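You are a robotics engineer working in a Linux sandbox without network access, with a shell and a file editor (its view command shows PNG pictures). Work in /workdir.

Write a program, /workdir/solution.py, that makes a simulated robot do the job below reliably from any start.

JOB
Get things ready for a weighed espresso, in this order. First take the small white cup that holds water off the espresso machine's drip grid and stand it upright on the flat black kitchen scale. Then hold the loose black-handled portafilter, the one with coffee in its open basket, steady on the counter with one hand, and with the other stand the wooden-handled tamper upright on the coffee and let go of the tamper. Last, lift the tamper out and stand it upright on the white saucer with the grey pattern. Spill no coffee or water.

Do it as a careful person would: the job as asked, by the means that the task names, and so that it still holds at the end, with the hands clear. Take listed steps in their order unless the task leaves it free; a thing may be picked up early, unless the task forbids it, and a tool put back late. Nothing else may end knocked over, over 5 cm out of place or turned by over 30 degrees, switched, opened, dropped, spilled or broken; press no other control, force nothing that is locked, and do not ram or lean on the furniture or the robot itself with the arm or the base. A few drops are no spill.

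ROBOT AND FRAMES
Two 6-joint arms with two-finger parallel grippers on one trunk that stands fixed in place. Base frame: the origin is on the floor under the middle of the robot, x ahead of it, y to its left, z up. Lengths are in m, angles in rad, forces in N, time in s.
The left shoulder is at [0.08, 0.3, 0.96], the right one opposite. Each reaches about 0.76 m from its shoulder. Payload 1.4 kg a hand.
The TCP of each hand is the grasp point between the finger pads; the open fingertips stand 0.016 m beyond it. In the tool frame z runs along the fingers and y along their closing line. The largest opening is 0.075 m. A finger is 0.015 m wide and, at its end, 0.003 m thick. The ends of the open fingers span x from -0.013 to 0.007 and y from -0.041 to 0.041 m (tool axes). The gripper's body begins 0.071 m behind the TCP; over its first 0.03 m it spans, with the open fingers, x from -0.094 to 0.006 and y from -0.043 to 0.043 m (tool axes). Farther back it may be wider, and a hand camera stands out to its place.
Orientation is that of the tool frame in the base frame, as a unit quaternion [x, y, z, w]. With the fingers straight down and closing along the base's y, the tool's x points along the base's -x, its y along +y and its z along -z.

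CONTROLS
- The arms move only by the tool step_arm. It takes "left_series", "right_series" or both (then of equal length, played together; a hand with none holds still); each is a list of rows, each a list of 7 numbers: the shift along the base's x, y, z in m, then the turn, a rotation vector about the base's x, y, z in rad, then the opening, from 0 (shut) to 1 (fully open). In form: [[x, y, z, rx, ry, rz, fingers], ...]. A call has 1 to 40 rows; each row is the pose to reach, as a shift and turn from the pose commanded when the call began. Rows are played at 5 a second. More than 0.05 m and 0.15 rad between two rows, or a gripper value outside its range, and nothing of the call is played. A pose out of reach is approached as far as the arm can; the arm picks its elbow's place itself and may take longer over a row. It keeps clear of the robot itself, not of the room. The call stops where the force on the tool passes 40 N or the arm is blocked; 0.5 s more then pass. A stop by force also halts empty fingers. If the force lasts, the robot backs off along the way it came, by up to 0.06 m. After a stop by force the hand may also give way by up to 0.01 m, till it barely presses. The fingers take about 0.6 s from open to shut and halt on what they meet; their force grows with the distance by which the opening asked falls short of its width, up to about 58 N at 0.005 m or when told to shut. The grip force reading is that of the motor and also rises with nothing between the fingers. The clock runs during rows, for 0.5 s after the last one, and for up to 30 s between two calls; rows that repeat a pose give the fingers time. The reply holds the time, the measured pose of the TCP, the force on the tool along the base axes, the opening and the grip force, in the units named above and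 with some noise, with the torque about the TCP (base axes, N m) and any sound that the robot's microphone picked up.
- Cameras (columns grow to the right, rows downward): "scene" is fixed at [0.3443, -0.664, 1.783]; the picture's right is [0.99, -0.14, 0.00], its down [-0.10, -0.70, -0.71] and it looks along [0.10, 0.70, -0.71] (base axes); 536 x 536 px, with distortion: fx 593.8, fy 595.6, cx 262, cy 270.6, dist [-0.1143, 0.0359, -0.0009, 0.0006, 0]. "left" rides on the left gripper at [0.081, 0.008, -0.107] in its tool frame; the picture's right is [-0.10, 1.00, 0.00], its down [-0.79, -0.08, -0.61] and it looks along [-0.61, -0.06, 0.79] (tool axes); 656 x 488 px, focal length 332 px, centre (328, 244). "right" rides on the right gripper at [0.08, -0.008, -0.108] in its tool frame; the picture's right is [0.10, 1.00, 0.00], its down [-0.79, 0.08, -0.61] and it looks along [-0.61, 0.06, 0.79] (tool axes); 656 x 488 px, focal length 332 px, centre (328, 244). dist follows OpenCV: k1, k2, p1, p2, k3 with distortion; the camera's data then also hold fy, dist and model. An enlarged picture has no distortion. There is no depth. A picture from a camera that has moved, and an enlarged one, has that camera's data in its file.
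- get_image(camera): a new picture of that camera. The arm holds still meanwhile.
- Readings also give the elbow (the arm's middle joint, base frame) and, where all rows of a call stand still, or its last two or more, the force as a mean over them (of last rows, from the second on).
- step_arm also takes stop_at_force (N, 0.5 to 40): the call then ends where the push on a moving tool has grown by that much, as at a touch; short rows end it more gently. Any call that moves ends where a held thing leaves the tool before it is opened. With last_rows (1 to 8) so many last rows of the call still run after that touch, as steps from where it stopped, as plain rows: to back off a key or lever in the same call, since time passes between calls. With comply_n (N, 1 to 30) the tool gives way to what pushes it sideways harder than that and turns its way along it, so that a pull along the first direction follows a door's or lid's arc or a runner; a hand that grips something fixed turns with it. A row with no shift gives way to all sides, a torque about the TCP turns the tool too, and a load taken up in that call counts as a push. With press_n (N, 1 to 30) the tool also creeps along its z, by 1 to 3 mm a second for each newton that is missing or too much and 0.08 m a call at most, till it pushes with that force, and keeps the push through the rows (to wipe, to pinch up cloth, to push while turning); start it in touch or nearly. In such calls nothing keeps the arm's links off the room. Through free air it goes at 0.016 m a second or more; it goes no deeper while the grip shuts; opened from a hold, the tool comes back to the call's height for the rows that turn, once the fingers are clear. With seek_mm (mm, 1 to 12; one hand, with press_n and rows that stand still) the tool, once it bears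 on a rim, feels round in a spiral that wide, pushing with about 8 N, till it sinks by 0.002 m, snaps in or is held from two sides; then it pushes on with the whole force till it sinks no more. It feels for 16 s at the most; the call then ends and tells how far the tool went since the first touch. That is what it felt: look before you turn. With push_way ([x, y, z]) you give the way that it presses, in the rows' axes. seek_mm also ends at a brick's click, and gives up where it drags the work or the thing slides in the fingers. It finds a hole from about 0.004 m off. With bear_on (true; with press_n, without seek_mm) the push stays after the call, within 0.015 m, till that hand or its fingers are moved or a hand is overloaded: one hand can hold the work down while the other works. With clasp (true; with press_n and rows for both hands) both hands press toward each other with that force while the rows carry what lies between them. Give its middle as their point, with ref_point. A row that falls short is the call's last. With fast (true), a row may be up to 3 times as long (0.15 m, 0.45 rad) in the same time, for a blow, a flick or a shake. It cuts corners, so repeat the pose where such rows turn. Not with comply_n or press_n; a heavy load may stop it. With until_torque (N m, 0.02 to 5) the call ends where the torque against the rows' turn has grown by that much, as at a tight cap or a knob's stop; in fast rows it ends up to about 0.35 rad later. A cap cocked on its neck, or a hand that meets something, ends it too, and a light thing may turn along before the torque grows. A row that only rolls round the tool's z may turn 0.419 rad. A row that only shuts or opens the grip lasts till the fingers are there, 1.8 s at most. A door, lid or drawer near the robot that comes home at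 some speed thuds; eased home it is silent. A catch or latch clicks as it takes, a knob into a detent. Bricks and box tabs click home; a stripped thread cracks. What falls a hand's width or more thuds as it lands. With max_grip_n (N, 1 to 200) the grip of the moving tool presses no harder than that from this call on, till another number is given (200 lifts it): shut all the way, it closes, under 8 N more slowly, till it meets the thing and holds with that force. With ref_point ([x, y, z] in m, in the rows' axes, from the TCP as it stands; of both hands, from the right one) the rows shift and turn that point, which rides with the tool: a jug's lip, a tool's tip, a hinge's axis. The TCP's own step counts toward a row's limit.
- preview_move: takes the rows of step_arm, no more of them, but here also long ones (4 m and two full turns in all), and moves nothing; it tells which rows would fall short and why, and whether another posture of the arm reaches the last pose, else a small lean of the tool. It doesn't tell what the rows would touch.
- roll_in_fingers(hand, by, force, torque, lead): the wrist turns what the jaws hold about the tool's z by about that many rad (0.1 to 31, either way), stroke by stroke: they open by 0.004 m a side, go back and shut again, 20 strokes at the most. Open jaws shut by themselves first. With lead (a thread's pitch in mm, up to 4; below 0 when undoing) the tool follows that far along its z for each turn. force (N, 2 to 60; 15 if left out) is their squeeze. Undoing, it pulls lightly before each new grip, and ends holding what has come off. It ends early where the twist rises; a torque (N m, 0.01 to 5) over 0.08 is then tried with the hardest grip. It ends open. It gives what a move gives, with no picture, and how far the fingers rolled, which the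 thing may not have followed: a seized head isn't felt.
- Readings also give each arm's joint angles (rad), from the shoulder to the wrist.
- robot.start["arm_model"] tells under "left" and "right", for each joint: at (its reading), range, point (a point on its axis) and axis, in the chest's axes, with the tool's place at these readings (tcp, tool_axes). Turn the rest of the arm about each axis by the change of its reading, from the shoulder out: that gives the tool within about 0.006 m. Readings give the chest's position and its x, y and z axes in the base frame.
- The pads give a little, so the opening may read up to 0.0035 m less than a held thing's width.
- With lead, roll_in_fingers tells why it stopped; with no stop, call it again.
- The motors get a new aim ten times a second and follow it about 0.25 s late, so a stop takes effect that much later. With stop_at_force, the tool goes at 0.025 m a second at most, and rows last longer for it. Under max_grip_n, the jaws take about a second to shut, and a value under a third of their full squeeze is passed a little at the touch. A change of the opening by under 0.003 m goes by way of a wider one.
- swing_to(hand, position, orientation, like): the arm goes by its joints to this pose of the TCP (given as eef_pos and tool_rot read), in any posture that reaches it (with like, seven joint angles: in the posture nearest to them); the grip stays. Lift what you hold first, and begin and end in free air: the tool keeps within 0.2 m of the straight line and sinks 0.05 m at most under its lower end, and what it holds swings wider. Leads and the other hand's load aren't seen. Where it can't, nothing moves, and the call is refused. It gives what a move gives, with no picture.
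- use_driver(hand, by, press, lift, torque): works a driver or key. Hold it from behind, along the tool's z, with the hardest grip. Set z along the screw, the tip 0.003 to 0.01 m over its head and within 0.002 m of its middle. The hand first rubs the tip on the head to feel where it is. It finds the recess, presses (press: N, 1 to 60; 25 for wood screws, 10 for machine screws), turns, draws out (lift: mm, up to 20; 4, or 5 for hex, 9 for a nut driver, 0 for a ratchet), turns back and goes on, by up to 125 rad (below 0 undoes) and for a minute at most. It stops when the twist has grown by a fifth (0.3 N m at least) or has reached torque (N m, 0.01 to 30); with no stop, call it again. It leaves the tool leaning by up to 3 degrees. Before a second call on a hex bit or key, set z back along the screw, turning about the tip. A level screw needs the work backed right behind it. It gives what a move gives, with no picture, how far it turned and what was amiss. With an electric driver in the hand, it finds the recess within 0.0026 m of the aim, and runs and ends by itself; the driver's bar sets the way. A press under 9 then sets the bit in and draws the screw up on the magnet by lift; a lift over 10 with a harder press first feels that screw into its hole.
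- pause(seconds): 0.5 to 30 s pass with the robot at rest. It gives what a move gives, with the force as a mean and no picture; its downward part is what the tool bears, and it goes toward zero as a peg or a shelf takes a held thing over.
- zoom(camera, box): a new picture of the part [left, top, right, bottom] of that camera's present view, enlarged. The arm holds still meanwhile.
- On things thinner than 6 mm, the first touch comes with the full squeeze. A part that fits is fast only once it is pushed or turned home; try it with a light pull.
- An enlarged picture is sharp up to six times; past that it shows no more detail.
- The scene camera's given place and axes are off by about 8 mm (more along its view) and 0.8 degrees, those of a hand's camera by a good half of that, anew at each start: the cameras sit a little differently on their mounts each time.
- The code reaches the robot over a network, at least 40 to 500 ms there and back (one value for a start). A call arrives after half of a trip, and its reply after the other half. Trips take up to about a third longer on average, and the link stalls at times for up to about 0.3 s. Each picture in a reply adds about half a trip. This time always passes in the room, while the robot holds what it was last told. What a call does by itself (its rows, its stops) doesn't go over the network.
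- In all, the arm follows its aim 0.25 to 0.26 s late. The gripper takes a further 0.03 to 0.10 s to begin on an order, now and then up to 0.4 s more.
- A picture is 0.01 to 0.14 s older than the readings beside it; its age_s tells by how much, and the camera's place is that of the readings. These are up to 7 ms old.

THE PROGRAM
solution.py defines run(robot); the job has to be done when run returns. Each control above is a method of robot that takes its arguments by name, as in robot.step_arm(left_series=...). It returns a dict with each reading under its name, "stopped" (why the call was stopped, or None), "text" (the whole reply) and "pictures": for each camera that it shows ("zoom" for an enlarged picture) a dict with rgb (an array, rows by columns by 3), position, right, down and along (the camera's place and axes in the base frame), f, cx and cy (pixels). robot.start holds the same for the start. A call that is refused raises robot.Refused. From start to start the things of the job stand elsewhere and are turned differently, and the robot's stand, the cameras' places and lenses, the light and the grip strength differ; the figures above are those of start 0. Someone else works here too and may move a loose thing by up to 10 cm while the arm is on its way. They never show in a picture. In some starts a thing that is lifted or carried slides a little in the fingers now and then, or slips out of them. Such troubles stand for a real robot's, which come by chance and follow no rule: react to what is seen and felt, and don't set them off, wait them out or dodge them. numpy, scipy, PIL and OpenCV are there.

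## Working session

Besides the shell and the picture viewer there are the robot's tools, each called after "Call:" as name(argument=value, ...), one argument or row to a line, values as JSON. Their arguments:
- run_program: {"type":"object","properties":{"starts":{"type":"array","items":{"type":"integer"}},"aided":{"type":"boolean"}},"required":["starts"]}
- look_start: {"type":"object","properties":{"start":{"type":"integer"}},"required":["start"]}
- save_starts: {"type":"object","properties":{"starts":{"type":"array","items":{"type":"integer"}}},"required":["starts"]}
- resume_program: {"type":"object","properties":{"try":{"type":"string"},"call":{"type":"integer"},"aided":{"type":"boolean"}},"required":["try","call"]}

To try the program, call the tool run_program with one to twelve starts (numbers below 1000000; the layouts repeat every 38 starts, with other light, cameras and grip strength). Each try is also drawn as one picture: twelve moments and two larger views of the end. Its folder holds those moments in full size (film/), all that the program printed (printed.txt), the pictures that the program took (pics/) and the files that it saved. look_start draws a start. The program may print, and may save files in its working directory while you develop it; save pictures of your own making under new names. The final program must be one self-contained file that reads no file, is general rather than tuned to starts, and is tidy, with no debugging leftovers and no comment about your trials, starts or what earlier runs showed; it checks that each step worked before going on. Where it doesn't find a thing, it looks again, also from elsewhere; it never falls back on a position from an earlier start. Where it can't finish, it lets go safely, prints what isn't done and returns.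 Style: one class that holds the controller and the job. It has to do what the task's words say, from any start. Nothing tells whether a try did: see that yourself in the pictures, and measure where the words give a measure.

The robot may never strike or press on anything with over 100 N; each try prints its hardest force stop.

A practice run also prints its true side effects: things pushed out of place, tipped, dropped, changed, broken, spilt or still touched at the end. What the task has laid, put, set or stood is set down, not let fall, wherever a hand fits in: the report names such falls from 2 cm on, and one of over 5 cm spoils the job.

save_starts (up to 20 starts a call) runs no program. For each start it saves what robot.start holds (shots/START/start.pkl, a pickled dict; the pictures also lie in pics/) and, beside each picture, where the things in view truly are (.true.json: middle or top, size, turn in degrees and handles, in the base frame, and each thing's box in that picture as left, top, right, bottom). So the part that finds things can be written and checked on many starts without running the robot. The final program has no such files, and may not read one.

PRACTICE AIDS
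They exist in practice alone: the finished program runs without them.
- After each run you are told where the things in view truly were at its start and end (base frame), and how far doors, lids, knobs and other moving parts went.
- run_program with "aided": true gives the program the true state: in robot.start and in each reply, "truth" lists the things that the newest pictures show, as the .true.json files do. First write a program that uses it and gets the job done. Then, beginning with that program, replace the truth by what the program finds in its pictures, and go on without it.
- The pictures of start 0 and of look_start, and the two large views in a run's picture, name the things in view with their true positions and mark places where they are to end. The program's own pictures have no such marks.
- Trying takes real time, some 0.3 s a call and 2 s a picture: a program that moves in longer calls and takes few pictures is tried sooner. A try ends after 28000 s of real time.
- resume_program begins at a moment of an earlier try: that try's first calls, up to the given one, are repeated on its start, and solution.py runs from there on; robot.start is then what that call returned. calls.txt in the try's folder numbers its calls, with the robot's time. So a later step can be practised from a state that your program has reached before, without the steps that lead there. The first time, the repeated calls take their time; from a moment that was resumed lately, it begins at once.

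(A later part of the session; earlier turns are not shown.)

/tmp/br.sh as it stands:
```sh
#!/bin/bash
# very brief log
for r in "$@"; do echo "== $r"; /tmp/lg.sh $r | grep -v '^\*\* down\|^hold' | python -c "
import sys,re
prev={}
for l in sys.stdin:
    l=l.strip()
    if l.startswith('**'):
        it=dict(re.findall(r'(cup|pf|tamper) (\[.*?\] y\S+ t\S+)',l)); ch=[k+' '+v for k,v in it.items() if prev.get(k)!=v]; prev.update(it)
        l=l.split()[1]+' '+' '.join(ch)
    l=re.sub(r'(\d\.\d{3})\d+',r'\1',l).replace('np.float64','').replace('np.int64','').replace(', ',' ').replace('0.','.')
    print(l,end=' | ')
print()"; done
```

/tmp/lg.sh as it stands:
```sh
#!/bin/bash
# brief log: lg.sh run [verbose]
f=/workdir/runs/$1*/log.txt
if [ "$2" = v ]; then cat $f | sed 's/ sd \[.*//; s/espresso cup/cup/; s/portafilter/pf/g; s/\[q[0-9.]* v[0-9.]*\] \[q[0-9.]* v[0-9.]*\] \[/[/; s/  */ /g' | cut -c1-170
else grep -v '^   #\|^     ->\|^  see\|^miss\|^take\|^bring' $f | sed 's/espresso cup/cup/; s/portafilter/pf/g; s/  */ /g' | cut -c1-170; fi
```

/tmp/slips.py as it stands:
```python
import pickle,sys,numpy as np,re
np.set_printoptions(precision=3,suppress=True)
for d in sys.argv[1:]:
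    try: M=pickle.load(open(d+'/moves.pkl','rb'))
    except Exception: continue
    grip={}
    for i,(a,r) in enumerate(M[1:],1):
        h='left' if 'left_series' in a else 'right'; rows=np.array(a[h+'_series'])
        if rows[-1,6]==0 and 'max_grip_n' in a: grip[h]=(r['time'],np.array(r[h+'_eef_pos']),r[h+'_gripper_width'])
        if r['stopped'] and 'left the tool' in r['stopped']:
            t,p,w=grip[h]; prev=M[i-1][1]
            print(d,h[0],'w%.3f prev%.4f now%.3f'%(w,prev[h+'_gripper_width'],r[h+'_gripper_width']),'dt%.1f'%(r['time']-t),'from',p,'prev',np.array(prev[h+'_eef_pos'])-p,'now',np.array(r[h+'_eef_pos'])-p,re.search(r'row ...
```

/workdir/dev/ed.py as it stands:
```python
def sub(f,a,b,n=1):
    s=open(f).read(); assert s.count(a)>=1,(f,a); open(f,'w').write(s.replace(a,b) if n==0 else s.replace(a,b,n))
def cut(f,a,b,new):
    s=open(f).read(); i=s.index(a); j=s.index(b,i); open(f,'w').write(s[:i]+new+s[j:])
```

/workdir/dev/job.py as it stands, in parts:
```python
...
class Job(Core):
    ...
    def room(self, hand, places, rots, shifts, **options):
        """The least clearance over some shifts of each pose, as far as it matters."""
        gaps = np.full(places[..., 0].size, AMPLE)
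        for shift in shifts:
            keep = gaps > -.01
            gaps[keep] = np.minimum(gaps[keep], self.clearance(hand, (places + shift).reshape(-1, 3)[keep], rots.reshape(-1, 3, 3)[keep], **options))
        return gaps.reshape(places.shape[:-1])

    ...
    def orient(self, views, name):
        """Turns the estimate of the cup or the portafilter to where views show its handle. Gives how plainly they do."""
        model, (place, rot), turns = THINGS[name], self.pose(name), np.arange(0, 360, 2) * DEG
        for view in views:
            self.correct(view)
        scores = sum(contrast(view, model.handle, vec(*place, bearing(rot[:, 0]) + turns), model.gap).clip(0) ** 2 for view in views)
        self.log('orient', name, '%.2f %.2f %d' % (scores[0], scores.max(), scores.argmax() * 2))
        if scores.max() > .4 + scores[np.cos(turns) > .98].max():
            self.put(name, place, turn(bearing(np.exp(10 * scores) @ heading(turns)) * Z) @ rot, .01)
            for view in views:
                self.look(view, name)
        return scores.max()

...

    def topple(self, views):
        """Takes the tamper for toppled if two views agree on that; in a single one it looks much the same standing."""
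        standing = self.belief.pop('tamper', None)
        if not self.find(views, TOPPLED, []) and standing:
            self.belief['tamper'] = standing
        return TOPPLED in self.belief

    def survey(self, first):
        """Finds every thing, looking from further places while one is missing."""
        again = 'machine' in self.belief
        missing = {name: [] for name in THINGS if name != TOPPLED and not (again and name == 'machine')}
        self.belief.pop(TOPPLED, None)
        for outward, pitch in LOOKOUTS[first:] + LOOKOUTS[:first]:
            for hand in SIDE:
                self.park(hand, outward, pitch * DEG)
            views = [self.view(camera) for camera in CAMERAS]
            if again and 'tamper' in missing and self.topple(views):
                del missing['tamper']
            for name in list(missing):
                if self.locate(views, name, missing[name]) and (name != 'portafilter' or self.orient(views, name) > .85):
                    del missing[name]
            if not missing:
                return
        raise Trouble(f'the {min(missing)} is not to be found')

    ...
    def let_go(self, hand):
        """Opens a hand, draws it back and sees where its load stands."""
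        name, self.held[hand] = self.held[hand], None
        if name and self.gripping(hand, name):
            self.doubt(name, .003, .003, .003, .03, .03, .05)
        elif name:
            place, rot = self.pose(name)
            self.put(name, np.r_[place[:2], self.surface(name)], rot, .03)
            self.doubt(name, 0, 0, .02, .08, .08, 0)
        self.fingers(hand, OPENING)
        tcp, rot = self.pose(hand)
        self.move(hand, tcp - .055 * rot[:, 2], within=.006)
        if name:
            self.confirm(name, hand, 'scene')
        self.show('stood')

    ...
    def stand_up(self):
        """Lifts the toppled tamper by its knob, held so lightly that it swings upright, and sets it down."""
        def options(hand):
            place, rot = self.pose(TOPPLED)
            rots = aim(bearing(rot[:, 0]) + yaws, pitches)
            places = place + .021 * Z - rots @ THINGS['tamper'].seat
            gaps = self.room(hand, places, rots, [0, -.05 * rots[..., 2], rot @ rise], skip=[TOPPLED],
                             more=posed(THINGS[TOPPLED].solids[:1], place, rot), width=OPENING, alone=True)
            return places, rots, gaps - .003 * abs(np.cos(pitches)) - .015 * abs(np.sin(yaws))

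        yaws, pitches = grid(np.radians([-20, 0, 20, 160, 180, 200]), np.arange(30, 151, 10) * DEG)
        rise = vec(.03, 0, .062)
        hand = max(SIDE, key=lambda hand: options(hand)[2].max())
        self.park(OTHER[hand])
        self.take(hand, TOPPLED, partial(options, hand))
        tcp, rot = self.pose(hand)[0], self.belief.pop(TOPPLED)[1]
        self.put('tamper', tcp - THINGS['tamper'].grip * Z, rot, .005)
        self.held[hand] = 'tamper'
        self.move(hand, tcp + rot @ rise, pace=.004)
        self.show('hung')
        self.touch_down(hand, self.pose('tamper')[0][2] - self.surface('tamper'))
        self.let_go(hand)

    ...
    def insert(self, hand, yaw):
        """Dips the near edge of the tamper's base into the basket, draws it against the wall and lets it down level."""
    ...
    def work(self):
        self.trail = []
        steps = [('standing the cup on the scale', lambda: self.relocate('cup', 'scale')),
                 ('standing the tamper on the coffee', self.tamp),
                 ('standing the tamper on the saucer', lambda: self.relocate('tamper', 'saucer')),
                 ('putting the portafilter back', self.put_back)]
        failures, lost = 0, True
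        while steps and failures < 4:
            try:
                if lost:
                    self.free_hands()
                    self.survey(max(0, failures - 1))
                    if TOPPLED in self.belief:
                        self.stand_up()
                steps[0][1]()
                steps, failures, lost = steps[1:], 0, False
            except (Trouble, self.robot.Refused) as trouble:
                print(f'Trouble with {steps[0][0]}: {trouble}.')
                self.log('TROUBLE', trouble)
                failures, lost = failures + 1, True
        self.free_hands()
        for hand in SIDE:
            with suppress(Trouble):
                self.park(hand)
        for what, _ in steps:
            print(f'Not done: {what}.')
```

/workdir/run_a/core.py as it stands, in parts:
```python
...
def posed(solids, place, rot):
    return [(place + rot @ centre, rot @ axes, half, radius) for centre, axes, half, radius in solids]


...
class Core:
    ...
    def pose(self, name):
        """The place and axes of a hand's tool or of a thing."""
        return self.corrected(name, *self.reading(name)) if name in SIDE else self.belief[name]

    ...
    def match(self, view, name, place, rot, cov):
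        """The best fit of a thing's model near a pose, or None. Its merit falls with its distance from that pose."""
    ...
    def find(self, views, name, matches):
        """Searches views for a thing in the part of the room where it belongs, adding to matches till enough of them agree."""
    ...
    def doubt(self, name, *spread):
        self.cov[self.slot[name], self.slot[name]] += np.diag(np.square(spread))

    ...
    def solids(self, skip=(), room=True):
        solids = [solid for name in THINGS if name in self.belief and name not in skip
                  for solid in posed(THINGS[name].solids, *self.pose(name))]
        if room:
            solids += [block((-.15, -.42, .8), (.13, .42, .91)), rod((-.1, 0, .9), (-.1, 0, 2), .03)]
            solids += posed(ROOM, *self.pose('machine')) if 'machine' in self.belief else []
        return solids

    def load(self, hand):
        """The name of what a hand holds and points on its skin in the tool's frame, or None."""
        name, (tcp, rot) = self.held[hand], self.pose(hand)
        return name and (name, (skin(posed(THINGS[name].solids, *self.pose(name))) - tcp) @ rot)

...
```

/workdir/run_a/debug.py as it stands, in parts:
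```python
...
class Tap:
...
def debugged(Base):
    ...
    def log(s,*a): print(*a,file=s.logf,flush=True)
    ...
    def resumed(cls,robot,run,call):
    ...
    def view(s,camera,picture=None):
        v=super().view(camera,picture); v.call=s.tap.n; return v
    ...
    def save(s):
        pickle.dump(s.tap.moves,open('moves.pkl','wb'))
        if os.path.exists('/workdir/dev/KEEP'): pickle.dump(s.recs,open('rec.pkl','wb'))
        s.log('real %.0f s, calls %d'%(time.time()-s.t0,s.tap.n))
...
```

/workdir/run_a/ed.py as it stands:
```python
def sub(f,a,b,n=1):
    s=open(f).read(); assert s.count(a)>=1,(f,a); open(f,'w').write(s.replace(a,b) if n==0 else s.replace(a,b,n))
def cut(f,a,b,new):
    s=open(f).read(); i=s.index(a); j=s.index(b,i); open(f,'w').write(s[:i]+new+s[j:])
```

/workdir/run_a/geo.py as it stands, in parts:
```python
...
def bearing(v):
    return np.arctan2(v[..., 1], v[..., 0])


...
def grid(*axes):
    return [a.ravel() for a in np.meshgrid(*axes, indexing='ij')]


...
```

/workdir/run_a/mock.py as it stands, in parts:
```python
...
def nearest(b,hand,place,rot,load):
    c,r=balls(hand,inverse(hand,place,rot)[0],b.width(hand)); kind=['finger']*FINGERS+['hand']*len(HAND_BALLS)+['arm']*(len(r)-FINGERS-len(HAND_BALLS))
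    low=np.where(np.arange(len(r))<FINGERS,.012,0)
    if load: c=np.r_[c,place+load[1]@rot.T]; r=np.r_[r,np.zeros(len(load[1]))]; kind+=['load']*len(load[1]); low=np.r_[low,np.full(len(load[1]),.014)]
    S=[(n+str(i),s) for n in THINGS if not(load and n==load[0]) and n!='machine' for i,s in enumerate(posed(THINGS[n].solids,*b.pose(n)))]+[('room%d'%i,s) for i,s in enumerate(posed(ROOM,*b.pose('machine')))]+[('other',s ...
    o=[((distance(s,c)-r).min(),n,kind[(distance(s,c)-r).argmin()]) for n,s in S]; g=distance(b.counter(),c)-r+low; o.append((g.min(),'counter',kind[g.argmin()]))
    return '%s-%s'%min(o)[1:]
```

View /workdir/runs/034_start221/film.png

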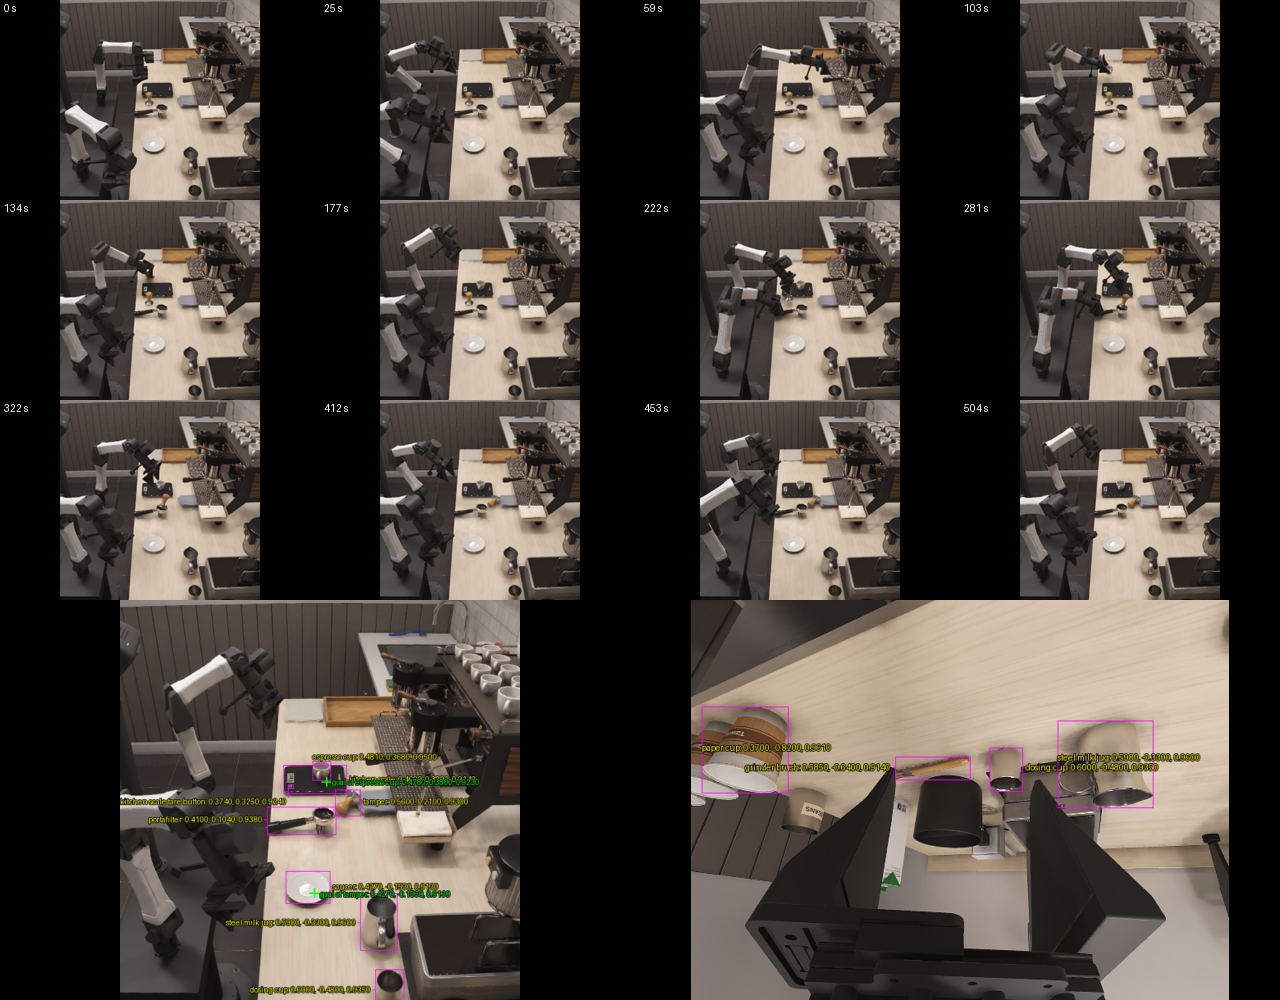

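```bash
cd /workdir; /tmp/lg.sh 034_start221 v | sed -n '283,303p;340,372p' | cut -c1-175; /tmp/lg.sh 034_start221 v | tail -8 | cut -c1-175; python /tmp/slips.py runs/03[14]_* 2>&1 | tail -20
```

```text
 -> [0.4843 0.1022 0.9647] err [ 1.9 2.4 -0.3] tilt [-0.5 0.7] cam b [0.4 2.7 1.6] w [-1.2 -1.1 -0.5]
miss [ 0.1929 -0.2644 30.2007]
 #115 t275.1 l n6 d [ 18.4 -15. -15.2] p [0.483, 0.0997, 1.0289] F [-6.0, 4.1, -3.1] w 0.075 0.0 
 see 97 (#116) left tamper [q0.79 v0.79] d [ 0.7 -0.3 0.2] r [-0.7 -0.9 -2. ]
 see 98 (#116) left tamper [q0.79 v0.79] d [ 0.9 -0.6 0.2] r [ -0.4 -0.3 -10.4]
 -> [0.4845 0.1022 0.9647] err [ 1.9 2.5 -0.3] tilt [-0.6 0.4] cam b [0.4 2.8 1.4] w [-1.3 -1.1 -0.4]
miss [-0.0122 1.2609 -0.2055]
 #117 t278.6 l n2 d [0. 0. 0.] p [0.4846, 0.0995, 1.0295] F [-4.9, 2.3, -0.5] w 0.0418 55.8 {'max_grip_n': 200} 
** taken cup [0.481, 0.368, 0.95] y-107 t0 pf [0.41, 0.1, 0.938] y-90 t2 tamper [0.483, 0.099, 1.008] y2 t2
 #118 t281.5 l n14 d [ 5.4 -3.3 54.9] p [0.4932, 0.0964, 1.0834] F [2.6, -0.7, 1.6] w 0.0 39.7 stopped in row 11 (left hand): the held thing left the tool; the commanded 
TROUBLE the left arm was stopped in row 11 (left hand): the held thing left the tool; the commanded pose is now the measured one
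 #119 t283.1 l n2 d [0. 0. 0.] p [0.493, 0.0962, 1.0827] F [1.3, -1.2, 1.7] w 0.075 0.0 {'max_grip_n': 200} 
 #120 t286.0 l n10 d [-33.9 27.8 41.8] p [0.4604, 0.1215, 1.1147] F [-0.5, -0.8, -2.8] w 0.075 0.0 
 see 99 (#121) left tamper [q0.25 v1.00] d [94.1 19.7 33.1] r [ -1.9 -3.3 -40.3]
 see 100 (#121) left tamper [q0.33 v0.62] d [ 80.9 15.8 -18.6] r [-0.1 6.3 -7.9]
 see 101 (#122) scene tamper [q0.57 v1.00] d [-15.3 -21. 29. ] r [-16.1 16.7 -0.1]
 see 102 (#122) scene tamper [q0.64 v1.00] d [-14.9 -11. 22. ] r [-16.8 17.1 -0.6]
 MOVED tamper [-0.0153 -0.021 0.029 -0.2809 0.2912 -0.0017]
 -> [0.4846 0.0954 0.9794] err [ -3.3 -19.8 15.9] tilt [-13.4 7. ] cam b [ 1.1 -4.2 0.7] w [-0.3 -0.5 -0.5]
** stood cup [0.481, 0.368, 0.95] y-107 t0 pf [0.41, 0.1, 0.938] y-90 t2 tamper [0.497, 0.122, 1.005] y-8 t38
 #123 t291.6 r n2 d [0. 0. 0.] p [0.36, 0.0953, 0.9332] F [-1.2, -0.6, -0.9] w 0.0747 0.0 {'max_grip_n': 200} 
 -> [0.4822 0.3826 0.922 ] err [-1.8 4.6 -1. ] tilt [ 1.3 -0.6] cam b [ 1.4 -4.3 0.6] w [-0.3 -0.4 -0.5]
 see 124 (#128) left cup [q0.65 v0.92] d [11.2 0.2 -7.3] r [-3.4 -0.8 7.9]
 see 125 (#128) left cup [q0.72 v0.91] d [ 4.7 1. -3.9] r [ 0.2 4.5 14.7]
 -> [0.4858 0.3816 0.9205] err [ 1.7 3.6 -2.5] tilt [ 1.6 -2.1] cam b [-4.5 1.8 4.7] w [-0.9 -1.6 0.3]
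plan tamper left None 0.0248 pitch 45
 #130 t318.4 r n9 d [ -32.6 -118.5 -5.2] p [0.2773, -0.4234, 1.1273] F [-0.9, 2.5, -3.4] w 0.0747 0.1 
take tamper left (np.int64(5), np.int64(22)) 0.0297
 #131 t322.0 l n13 d [ 135.2 -172. 1.5] p [0.4399, 0.13, 1.1371] F [-3.2, 1.6, -3.7] w 0.075 0.0 
 see 126 (#132) left tamper [q0.95 v0.57] d [-3.7 13.6 -7.5] r [-25. 2. -16.4]
 MOVED tamper [-0.0037 0.0136 -0.0075 -0.4372 0.0352 -0.286 ]
 -> [0.4817 0.1061 0.9748] err [-2.2 1.7 6.8] tilt [-29.1 3.1] cam b [-5.5 0.4 5.8] w [-0.3 -2. 0. ]
take tamper left (np.int64(5), np.int64(22)) 0.0297
 #133 t327.1 l n14 d [ 25.2 24. -76.2] p [0.4673, 0.1509, 1.0668] F [-0.8, -0.1, 1.7] w 0.075 0.0 
 see 127 (#134) left tamper [q0.79 v0.87] d [-1.1 -0.5 -0.6] r [-7.9 -0.5 -8. ]
 -> [0.4813 0.1058 0.9748] err [-1.5 2.7 5.7] tilt [-31.6 0.7] cam b [-4.3 -0.3 7.2] w [ 0. -2.3 0. ]
miss [ 1.8846 1.1679 61.7619]
 #135 t330.7 l n6 d [ 19.4 -6.3 -24.1] p [0.4851, 0.1456, 1.0403] F [-1.3, 0.0, -0.1] w 0.075 0.1 
 see 128 (#136) left tamper [q0.84 v0.85] d [ 0. -1.1 -0.1] r [-5.7 -2.8 -6.7]
 -> [0.4811 0.1056 0.9749] err [-1.2 3.1 5.3] tilt [-32.5 -0.7] cam b [-3.7 0.1 7.3] w [ 0.1 -2.3 -0. ]
miss [-3.0448 0.2017 30.3321]
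 #137 t334.0 l n6 d [ 25.4 -7.2 -13.1] p [0.5094, 0.1374, 1.024] F [-4.3, 1.1, -2.0] w 0.075 0.1 
 #138 t335.3 l n2 d [-7.5 -3.4 -5.4] p [0.5058, 0.1355, 1.0202] F [-2.8, 1.6, -1.4] w 0.075 0.0 
 see 129 (#139) left tamper [q0.82 v0.85] d [-0.7 -3.2 -0.2] r [-1.6 1.4 1. ]
 -> [0.481 0.1055 0.975 ] err [-1. 3.4 5.1] tilt [-33.1 -1. ] cam b [-2.5 2.5 7.4] w [-0.1 -2.2 -0.4]
miss [-0.6467 0.5642 0.1923]
 #140 t338.8 l n2 d [0. 0. 0.] p [0.508, 0.1316, 1.0245] F [-0.2, 0.2, 1.3] w 0.0422 56.4 {'max_grip_n': 200} 
** taken cup [0.481, 0.368, 0.95] y-107 t0 pf [0.411, 0.102, 0.938] y-89 t2 tamper [0.496, 0.119, 1.005] y-12 t31
 #141 t342.4 l n14 d [ 9.7 -3.8 58. ] p [0.5152, 0.1299, 1.0716] F [0.6, -0.6, -0.4] w 0.0 40.1 stopped in row 14 (left hand): the held thing left the tool; the commanded
TROUBLE the left arm was stopped in row 14 (left hand): the held thing left the tool; the commanded pose is now the measured one
 #142 t344.0 l n2 d [0. 0. 0.] p [0.5152, 0.1299, 1.0716] F [-1.1, 0.3, -0.5] w 0.0744 0.1 {'max_grip_n': 200} 
 #143 t346.9 l n10 d [-39.1 17.2 42.6] p [0.479, 0.1452, 1.1076] F [0.0, -1.5, -1.8] w 0.0744 0.2 
 see 130 (#144) left tamper [q0.37 v1.00] d [ 46.7 2.1 119.2] r [-9. 8.1 23. ]
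 see 131 (#144) left tamper [q0.23 v1.00] d [45.8 61.1 36.9] r [ 9.2 2.8 14.7]
 see 316 (#178) left toppled tamper [q0.70 v1.00] d [ 0.6 -11.4 -0.1] r [-1.4 -2.5 -3.3]
 see 317 (#178) left toppled tamper [q0.71 v1.00] d [ 1.4 -11.5 -0.6] r [-0.6 -1.4 -3. ]
 -> [0.5444 0.1863 0.9058] err [ 0.7 -2.2 1. ] tilt [-0.5 -0.4] cam b [-4.2 -3.4 2. ] w [-0.5 -2.7 0. ]
 #180 t501.1 r n7 d [-19.9 -49.7 0.6] p [0.2879, -0.4201, 1.1288] F [-2.8, 2.2, -6.4] w 0.0747 0.0 
take toppled tamper left (np.int64(16),) -0.0123
TROUBLE the left hand has no room to take the toppled tamper
 #181 t503.3 l n7 d [-17.9 45.9 -0.7] p [0.2845, 0.4238, 1.1281] F [-1.6, -1.0, -3.4] w 0.0744 0.0 
real 1121 s, calls 181
runs/031_start199 l w0.060 prev0.0598 now0.026 dt7.7 from [0.395 0.543 0.933] prev [-0.015  0.007  0.018] now [ 0.079 -0.064  0.05 ] row 12 of 15 []
runs/031_start205 l w0.042 prev0.0415 now0.000 dt2.9 from [0.434 0.099 0.98 ] prev [0. 0. 0.] now [ 0.011 -0.006  0.06 ] row 11 of 14 []
runs/031_start211 l w0.060 prev0.0602 now0.022 dt11.7 from [0.769 0.149 1.039] prev [-0.017  0.003  0.015] now [-0.151  0.03   0.034] row 16 of 21 []
runs/031_start211 l w0.042 prev0.0421 now0.000 dt3.2 from [ 0.373 -0.072  0.98 ] prev [0. 0. 0.] now [ 0.006 -0.008  0.061] row 13 of 14 []
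runs/031_start211 l w0.042 prev0.0418 now0.000 dt2.7 from [ 0.511 -0.086  1.034] prev [0. 0. 0.] now [ 0.007 -0.006  0.063] row 11 of 16 []
runs/034_start221 l w0.042 prev0.0418 now0.000 dt2.9 from [0.485 0.1   1.03 ] prev [0. 0. 0.] now [ 0.009 -0.003  0.054] row 11 of 14 []
runs/034_start221 l w0.042 prev0.0422 now0.000 dt3.6 from [0.508 0.132 1.024] prev [0. 0. 0.] now [ 0.007 -0.002  0.047] row 14 of 14 []
```

```bash
cd /workdir; cat > /tmp/t4.py <<'E'
import sys; sys.path.insert(0,'/tmp')
from t1 import *
from mock import nearest
b=load('034_start221',180); place,rot=b.pose(TOPPLED); print(place,bearing(rot[:,0])/DEG)
P=np.arange(20,151,10)
for hand in SIDE:
  for base in 0,180:
    for sl in -45,-30,-15,0,15,30,45:
        rots=aim(bearing(rot[:,0])+(base+sl)*DEG,P*DEG); places=place+.021*Z-rots@THINGS['tamper'].seat
        g=b.room(hand,places,rots,[0,-.05*rots[...,2],rot@vec(.03,0,.062)],skip=[TOPPLED],more=posed(THINGS[TOPPLED].solids[:1],place,rot),width=OPENING,alone=True)
        k=g.argmax()
        if g[k]>-.04:
            sv=b.belief.pop(TOPPLED); print(hand,base,sl,P[k],np.round(g*1e3).clip(-99).astype(int),nearest(b,hand,places[k],rots[k],None)); b.belief[TOPPLED]=sv
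E
sed -i 's/for n in THINGS if not(load and n==load\[0\])/for n in THINGS if n in b.belief and not(load and n==load[0])/' dev/mock.py; python /tmp/t4.py
```

```text
[0.5444 0.1863 0.9058] 52.681308841334406
left 0 -45 50 [-38 -18 -13  -8  -9 -18 -54 -99 -99 -99 -99 -99 -99 -99] portafilter0-finger
left 0 -30 50 [-38 -18  -9   1 -13 -14 -55 -99 -99 -99 -99 -99 -99 -99] portafilter1-hand
left 0 -15 40 [-38 -17 -11 -19 -11 -11 -56 -99 -99 -99 -99 -99 -99 -99] portafilter1-hand
left 0 0 60 [-38 -28 -22 -21 -11 -12 -58 -99 -99 -99 -99 -99 -99 -99] portafilter0-hand
left 0 15 60 [-78 -55 -45 -40 -38 -44 -59 -76 -95 -99 -99 -99 -99 -99] portafilter0-hand
left 0 45 120 [-99 -99 -99 -99 -99 -99 -62 -47 -19 -13 -11 -12 -19 -22] room10-finger
left 180 -15 130 [-99 -99 -99 -99 -99 -99 -68 -29 -20 -14 -33 -12 -19 -35] portafilter0-hand
left 180 0 110 [-99 -99 -99 -99 -99 -99 -63 -47 -54 -15 -33 -51 -40 -60] portafilter0-hand
left 180 15 120 [-99 -99 -99 -99 -99 -83 -62 -45 -41 -29 -13 -51 -44 -28] portafilter0-hand
left 180 45 50 [-38 -18 -15 -13 -40 -25 -59 -98 -99 -99 -99 -99 -99 -99] room2-arm
right 0 -45 20 [-38 -87 -99 -99 -99 -99 -99 -99 -99 -99 -99 -99 -99 -99] counter-hand
right 0 -30 30 [-38 -19 -99 -99 -99 -99 -99 -99 -99 -99 -99 -99 -99 -99] portafilter0-hand
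right 0 -15 30 [-38 -17 -98 -99 -99 -99 -99 -99 -99 -99 -99 -99 -99 -99] portafilter0-hand
right 0 0 30 [-38 -28 -99 -99 -99 -99 -99 -99 -99 -99 -99 -99 -99 -99] portafilter0-hand
right 0 15 30 [-38 -33 -99 -99 -99 -99 -99 -99 -99 -99 -99 -99 -99 -99] portafilter0-hand
right 0 30 20 [-24 -99 -99 -99 -99 -99 -99 -99 -99 -99 -99 -99 -99 -99] counter-hand
```

```bash
cd /workdir; for r in runs/034_*; do echo -n "${r: -3}: "; grep '^orient' $r/log.txt | sed 's/orient //; s/portafilter/pf/' | tr '\n' '|'; echo; done; grep -B4 "orient portafilter 0.94 0.94 182" runs/034_start221/log.txt | cut -c1-200
```

```text
214: pf 1.22 1.22 0|cup 0.91 0.99 350|cup 0.05 0.16 336|pf 1.00 1.00 0|pf 0.98 0.98 0|pf 0.93 0.93 0|
215: pf 0.61 0.61 0|pf 0.42 0.86 354|cup 0.00 0.22 144|cup 0.00 0.15 278|pf 0.94 0.94 0|
216: pf 1.54 1.54 0|cup 0.94 0.94 0|cup 0.04 0.08 110|pf 0.98 0.98 0|
217: pf 0.94 1.04 2|cup 0.00 0.22 168|cup 0.00 0.40 254|pf 0.57 0.60 2|pf 1.00 1.00 0|pf 0.77 0.87 2|
218: pf 1.53 1.53 0|cup 0.99 1.00 344|cup 0.00 0.19 344|pf 0.96 0.96 0|
220: pf 1.11 1.38 4|cup 0.96 1.00 346|cup 0.05 0.11 122|pf 0.82 0.83 2|pf 0.74 0.76 2|pf 1.43 1.43 0|pf 0.80 0.80 0|pf 0.45 0.47 2|
221: pf 1.23 1.23 0|cup 0.00 0.32 276|cup 0.00 0.40 322|pf 0.94 0.94 182|pf 1.38 1.38 0|pf 0.73 0.86 358|pf 1.00 1.31 358|
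222: pf 1.62 1.62 0|cup 0.86 0.95 350|cup 0.00 0.19 348|pf 0.96 1.00 182|
224: pf 1.20 1.20 0|cup 0.02 0.66 220|cup 0.00 0.19 16|pf 0.92 0.92 0|
225: pf 1.73 1.73 0|cup 0.34 0.35 10|cup 0.16 0.19 2|pf 1.00 1.00 0|
227: pf 1.67 1.67 0|cup 0.03 0.80 200|cup 1.00 1.00 0|cup 0.00 0.05 318|pf 0.96 0.96 0|pf 1.66 1.66 0|pf 0.87 0.97 182|
238: pf 1.40 1.40 0|cup 0.87 1.00 346|cup 0.00 0.38 74|pf 0.92 0.92 0|
take portafilter right (np.int64(0),) 0.0250
   #74 t184.3 r n32 d [  -3.1  524.2 -119.1] p [0.2748, 0.0974, 1.0116] F [-0.5, -4.3, -2.1] w 0.075 0.1   
  see 74 (#75) right portafilter [q0.92 v1.00] [q0.94 v1.00] [q0.91 v1.00] d [-4.4  4.2  4.1] r [2.3 0.3 1. ] sd [1.3 0.4 0.2]
     -> [0.4818 0.1032 0.9724] err [ 0.8  3.2 -0.6] tilt [-0.2 -2.1] cam b [-2.2  6.8 -4. ] w [0.4 0.5 0.2]
orient portafilter 0.94 0.94 182
```

```bash
cd /workdir; python - <<'E'
import sys; sys.path.insert(0,'dev')
from ed import sub
J='dev/job.py'
sub(J,"if scores.max() > .4 + scores[np.cos(turns) > .98].max():","if scores.max() > .4 + 2 * scores[np.cos(turns) > .98].max():")
sub(J,"""        yaws, pitches = grid(np.radians([-20, 0, 20, 160, 180, 200]), np.arange(30, 151, 10) * DEG)
""","""        yaws, pitches = grid(np.radians(np.r_[-36:37:9, 144:217:9]), np.arange(30, 151, 5) * DEG)
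""")
sub(J,"- .015 * abs(np.sin(yaws))","- .018 * np.sin(yaws) ** 2")
sub(J,"""    def topple(self, views):""","""    def topple(self, views, matches):""")
sub(J,"""        standing = self.belief.pop('tamper', None)
        if not self.find(views, TOPPLED, []) and standing:""","""        standing = self.belief.pop('tamper', None)
        matches[:] = [match for match in matches if match.view.camera in SIDE]
        if not self.find(views, TOPPLED, matches) and standing:""")
sub(J,"""        again = 'machine' in self.belief
""","""        again, lying = 'machine' in self.belief, []
""")
sub(J,"self.topple(views):","self.topple(views, lying):")
sub(J,"failures < 4","failures < 7")
sub(J,"self.doubt(name, 0, 0, .02, .08, .08, 0)","self.doubt(name, 0, 0, .02, .2, .2, 0)")
sub(J,"for what, _ in steps:","for what, _ in steps if self.trail else steps[:-1]:")
E
cp dev/*.py run_a/; cat > solution.py <<'E'
import sys; sys.path.insert(0,'/workdir/run_a')
from debug import *
from job import Job
def run(robot):
    b=debugged(Job).resumed(robot,'034_start221',141)
    b.tamp=lambda:None; b.checkpoint=lambda:None
    try: b.work()
    except Exception: b.log(traceback.format_exc()); print('EXC')
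    b.save()
E
```

```text
(no output)
```

Call:
resume_program(
  try="034_start221",
  call=141,
  aided=true,
)

```text
start 221: the program ran to its end; ended at 499 s after 56 calls; force stops 0; side effects: none; picture: runs/035_start221/film.png
truly, at the start (base frame, m): espresso cup middle [0.772, 0.337, 1.032], turned -98.0 degrees; kitchen scale pan top [0.478, 0.38, 0.923], turned -90.0 degrees; portafilter middle [0.41, 0.1, 0.938], turned -90.0 degrees; tamper middle [0.402, 0.232, 0.948], turned 31.0 degrees; left portafilter top [0.481, 0.1, 0.955], turned -90.0 degrees; saucer middle [0.427, -0.153, 0.913], turned -44.0 degrees; kitchen scale tare button middle [0.374, 0.325, 0.924], slid to -0.0 (shut 0.0, open 0.002); kitchen scale middle [0.46, 0.38, 0.914], turned -90.0 degrees; dosing cup middle [0.6, -0.48, 0.935], turned -90.0 degrees; dry rag middle [0.668, 0.231, 0.917], its own corners [[0.611, 0.29, 0.908], [0.607, 0.28, 0.914], [0.591, 0.269, 0.915], [0.612, 0.289, 0.924]], 29% lying open; steel milk jug middle [0.598, -0.33, 0.96], turned -95.0 degrees; grinder brush middle [0.585, -0.64, 0.914], turned -87.0 degrees; portafilter middle [0.714, 0.182, 1.123], turned -100.0 degrees
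truly, at the end (base frame, m): espresso cup middle [0.481, 0.368, 0.95], turned -107.0 degrees; kitchen scale pan top [0.478, 0.38, 0.923], turned -90.0 degrees; portafilter middle [0.41, 0.104, 0.938], turned -88.0 degrees; tamper middle [0.426, -0.151, 0.953], turned -55.0 degrees; left portafilter top [0.48, 0.106, 0.955], turned -88.0 degrees; saucer middle [0.427, -0.152, 0.913], turned -44.0 degrees; kitchen scale tare button middle [0.374, 0.325, 0.924], slid to -0.0 (shut 0.0, open 0.002); kitchen scale middle [0.46, 0.38, 0.914], turned -90.0 degrees; dosing cup middle [0.6, -0.48, 0.935], turned -90.0 degrees; steel milk jug middle [0.598, -0.33, 0.96], turned -95.0 degrees; grinder brush middle [0.585, -0.64, 0.914], turned -87.0 degrees; paper cup middle [0.37, -0.82, 0.961], turned -90.0 degrees
truly, parts that move: kitchen scale tare button slides from 0 (shut) to 2 (open) mm: -0 at the start, -0 to -0 on the way, -0 at the end; right brew lever turns from -28 (shut) to 28 (open) degrees: -28 at the start, -28 to -28 on the way, -28 at the end; left brew lever turns from -28 (shut) to 28 (open) degrees: -28 at the start, -28 to -28 on the way, -28 at the end; steam wand turns from 0 (shut) to 30 (open) degrees: -0 at the start, -0 to -0 on the way, -0 at the end; main switch turns from -35 (shut) to 35 (open) degrees: 35 at the start, 35 to 35 on the way, 35 at the end; top barista drawers barista drawer slides from 0 (shut) to 475 (open) mm: 0 at the start, 0 to 0 on the way, 0 at the end; second barista drawers barista drawer slides from 0 (shut) to 475 (open) mm: 0 at the start, 0 to 0 on the way, 0 at the end; coffee cupboard door turns from 0 (shut) to 108 (open) degrees: 0 at the start, 0 to 0 on the way, 0 at the end
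```

```bash
cd /workdir; /tmp/br.sh 035_start221 | cut -c1-3000
```

```text
== 035_start221
find toppled tamper scene None | find toppled tamper left ('1.05 q.76 v1.00' array([.545 .193  .908])) | find toppled tamper right None | orient pf 1.30 1.30 0 | find toppled tamper scene ('1.04 q.66 v1.00' array([.542 .185 .911])) | find toppled tamper left None | find toppled tamper right None | taken cup [.481 .368 .95] y-107 t0 pf [.41 .104 .938] y-88 t2 tamper [.562 .212 .93] y-50 t96 | hung tamper [.572 .223 .969] y-36 t29 | stood tamper [.572 .239 .948] y-22 t0 | plan tamper left None .024 pitch 32 | taken tamper [.571 .238 .948] y-22 t0 | lifted tamper [.571 .238 .977] y-22 t1 | stood tamper [.426 -.151 .953] y-55 t0 | off [[. . .] | [. . .]] | real 420 s calls 197 | 
```

```bash
cd /workdir; python build.py /tmp/built.py; for f in geo see things core job; do awk -v f=$f 'length>120 && !/self\.(log|show|note)\(/ {n++} END{print f, n}' dev/$f.py; done; awk 'length>120 && !/self\.(log|show|note)\(/ {print FILENAME":"FNR": "$0}' dev/geo.py dev/see.py dev/core.py | sed 's#dev/##'
```

```text
1543 lines, 46 long
geo 5
see 15
things 17
core 20
job 42
geo.py:88:     rot = aim(-side * q[0], slope - np.pi / 2) @ turn(vec(side * (np.pi / 2 - q[4]), 0, 0)) @ turn(vec(0, 0, -side * q[5]))
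geo.py:109:     return q, np.min([3 * (stretch - .005), .2 * ranges, norm(neck[..., :2]) - .06, .2 * (1.3 - abs(q[..., 4] - np.pi / 2))], 0)
geo.py:126:     return np.stack([np.interp(np.linspace(0, times[-1], round(times[-1]) + 1)[1:], times, angles) for angles in path.T], 1)
geo.py:134:     arm = [(neck + .05 * back, .038), (neck + .07 * back, .038), (wrist, .045), ((wrist + neck) / 2, .042), (elbow, .045)]
geo.py:159:     side = np.hypot(np.maximum(d[..., 0], 0), np.maximum(d[..., 1], 0)) + np.minimum(np.maximum(d[..., 0], d[..., 1]), 0) - radius
see.py:36:     section = cv2.fillPoly(np.zeros((700, 320), np.uint8), [np.rint(np.array(profile) * 4 + (0, 300)).astype(np.int32)], 1)
see.py:37:     return SimpleNamespace(knots=np.array(profile) / 1000, creases=creases, section=section, origin=vec(*origin) / 1000, axes=turn(lean))
see.py:42:     return body.section[np.clip(points[..., 2] + 300.5, 0, 699).astype(int), np.minimum(norm(points[..., :2]) + .5, 319).astype(int)]
see.py:106:     return SimpleNamespace(eye=np.array(picture['position'], float), image=image, free=free, maps=[], rgb=picture['rgb'],
see.py:138:         scores = np.concatenate([contrast(view, probes, part, gap) for part in np.array_split(places, len(places) // 2000 + 1)])
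see.py:147:         places = np.array([place for place, _ in best])[:, None] + rng.normal(0, scatter, (len(best), children, 4)) * grain * (np.arange(children) > 0)[:, None]
see.py:163:         maps = [((c * c * xx + s * s * yy + c * s * (both - xx - yy)) / (xx + yy + 1e-9)) ** 4 * (1 - .04 / (xx + yy + .04))
see.py:168:             view.maps.append(np.where(view.free > 0, [layer - .4 * cv2.blur(layer, (41, 41)) for layer in wide], np.float32(.25)))
see.py:173:     """The pixels of edge points, their normals, their weights, and how a small shift and turn moves them along those."""
see.py:183:     """The best few shifts and turns about a centre, as likely as cov tells, that lay edge points on the picture's edges."""
see.py:199:             trials = (np.array(best)[:, None] + rng.multivariate_normal(np.zeros(6), near, (len(best), 30)) * (np.arange(30) > 0)[:, None]).reshape(-1, 6)
see.py:204:     """Lays a model exactly on the edges near it. edges(place, rot) gives its points, their outward directions and the share in sight."""
see.py:212:         colour = sum(sample(view.image, line + k * across[:, None, ::-1] * (1, -1)) for k in (-2.4, -1.2, 0, 1.2, 2.4)) / 5
see.py:215:         rows, at = np.arange(len(points)), (np.sqrt(strength[:, 1:-1]) * peaks * np.exp(-np.arange(-3, 4) ** 2 / 12)).argmax(1)
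see.py:227:                            dbg=(pixels + across * (slopes @ step)[:, None], good, offsets - slopes @ step, points, across))
core.py:55:         self.slot = {name: slice(6 * i, 6 * i + 6) for i, name in enumerate([*CAMERAS, *THINGS, 'left joints', 'right joints'])}
core.py:66:             self.mount[hand] = SimpleNamespace(eye=(view.eye - tcp) @ rot, axes=view.axes @ rot, shift=np.zeros(3), quality=0)
core.py:69:     # What is known, in one Kalman filter: each thing's pose, each camera's error and the offsets of the joints' readings.
core.py:95:         """How the pose of something at a point depends on the state, if it is fixed to a tool or camera said to be at a pose."""
core.py:100:             slopes[:, self.slot[camera + ' joints']] = lever @ jacobian(camera, inverse(camera, *said)[0] + self.offsets[camera])
core.py:165:         hidden = np.any([(distance(solid, rays) < 0).any(1) for solid in [self.counter(), *self.solids([name], False)]], 0)
core.py:174:             points, outs = outline(THINGS[name], (view.eye - place) @ rot, max(.4 * THINGS[name].gap, 2 * norm(view.eye - place) / view.focus[0]))
core.py:217:         """Looks for a thing where it should be, and if asked round about. Tells whether it was found; None if that place is out of sight."""
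core.py:229:             loose = vec(.008, .008, .008, .15, .15, .15) if name in self.held.values() else vec(.01, .01, .003, .02, .02, THINGS[name].twist * 2)
core.py:248:         """Searches views for a thing in the part of the room where it belongs, adding to matches till enough of them agree."""
core.py:256:             if found and found.share > 1.2 * model.share and (view.camera not in SIDE or abs(found.place[2] - centre[2]) < .03):
core.py:316:             radii, low, skip = np.r_[radii, np.zeros(len(points))], np.r_[low, np.full(len(points), .014)], [*skip, name]
core.py:347:             poses = between(among(nodes, a[edge]), among(nodes, b[edge]), (np.arange(len(edge)) - firsts[edge] + .5) / counts[edge])
core.py:365:             rots = turn(Z * self.rng.normal(0, .5, (80, 1)) * wide) @ turn(rots[..., 1] * self.rng.normal(0, .4, (80, 1)) * wide * (not load)) @ rots
core.py:367:             fresh = between(among(nodes, apart.argmin(1)), (places, rots), np.minimum(self.rng.uniform(.03, .12, 80) / apart.min(1), 1))
core.py:371:             pairs = np.unique([(len(costs) + a, b) for a, row in enumerate(near) for b in row if apart[a, b] < .25], axis=0)
core.py:372:             nodes, costs = tuple(map(np.concatenate, zip(nodes, fresh))), np.pad(costs, (0, len(near)), constant_values=np.inf)
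core.py:403:             slopes, after = np.eye(len(self.cov)), self.attached(hand, self.reading(hand), self.pose(self.held[hand])[0])
core.py:417:         poses = [between(chain[i], chain[i + 1], [(way - marks[i]) / (marks[i + 1] - marks[i])]) for i, way in zip(legs, ways)]
core.py:426:                 self.lag[hand], q = np.where(going, np.sign(target - q) * PLAY, self.lag[hand]), np.where(going, target, q)
```

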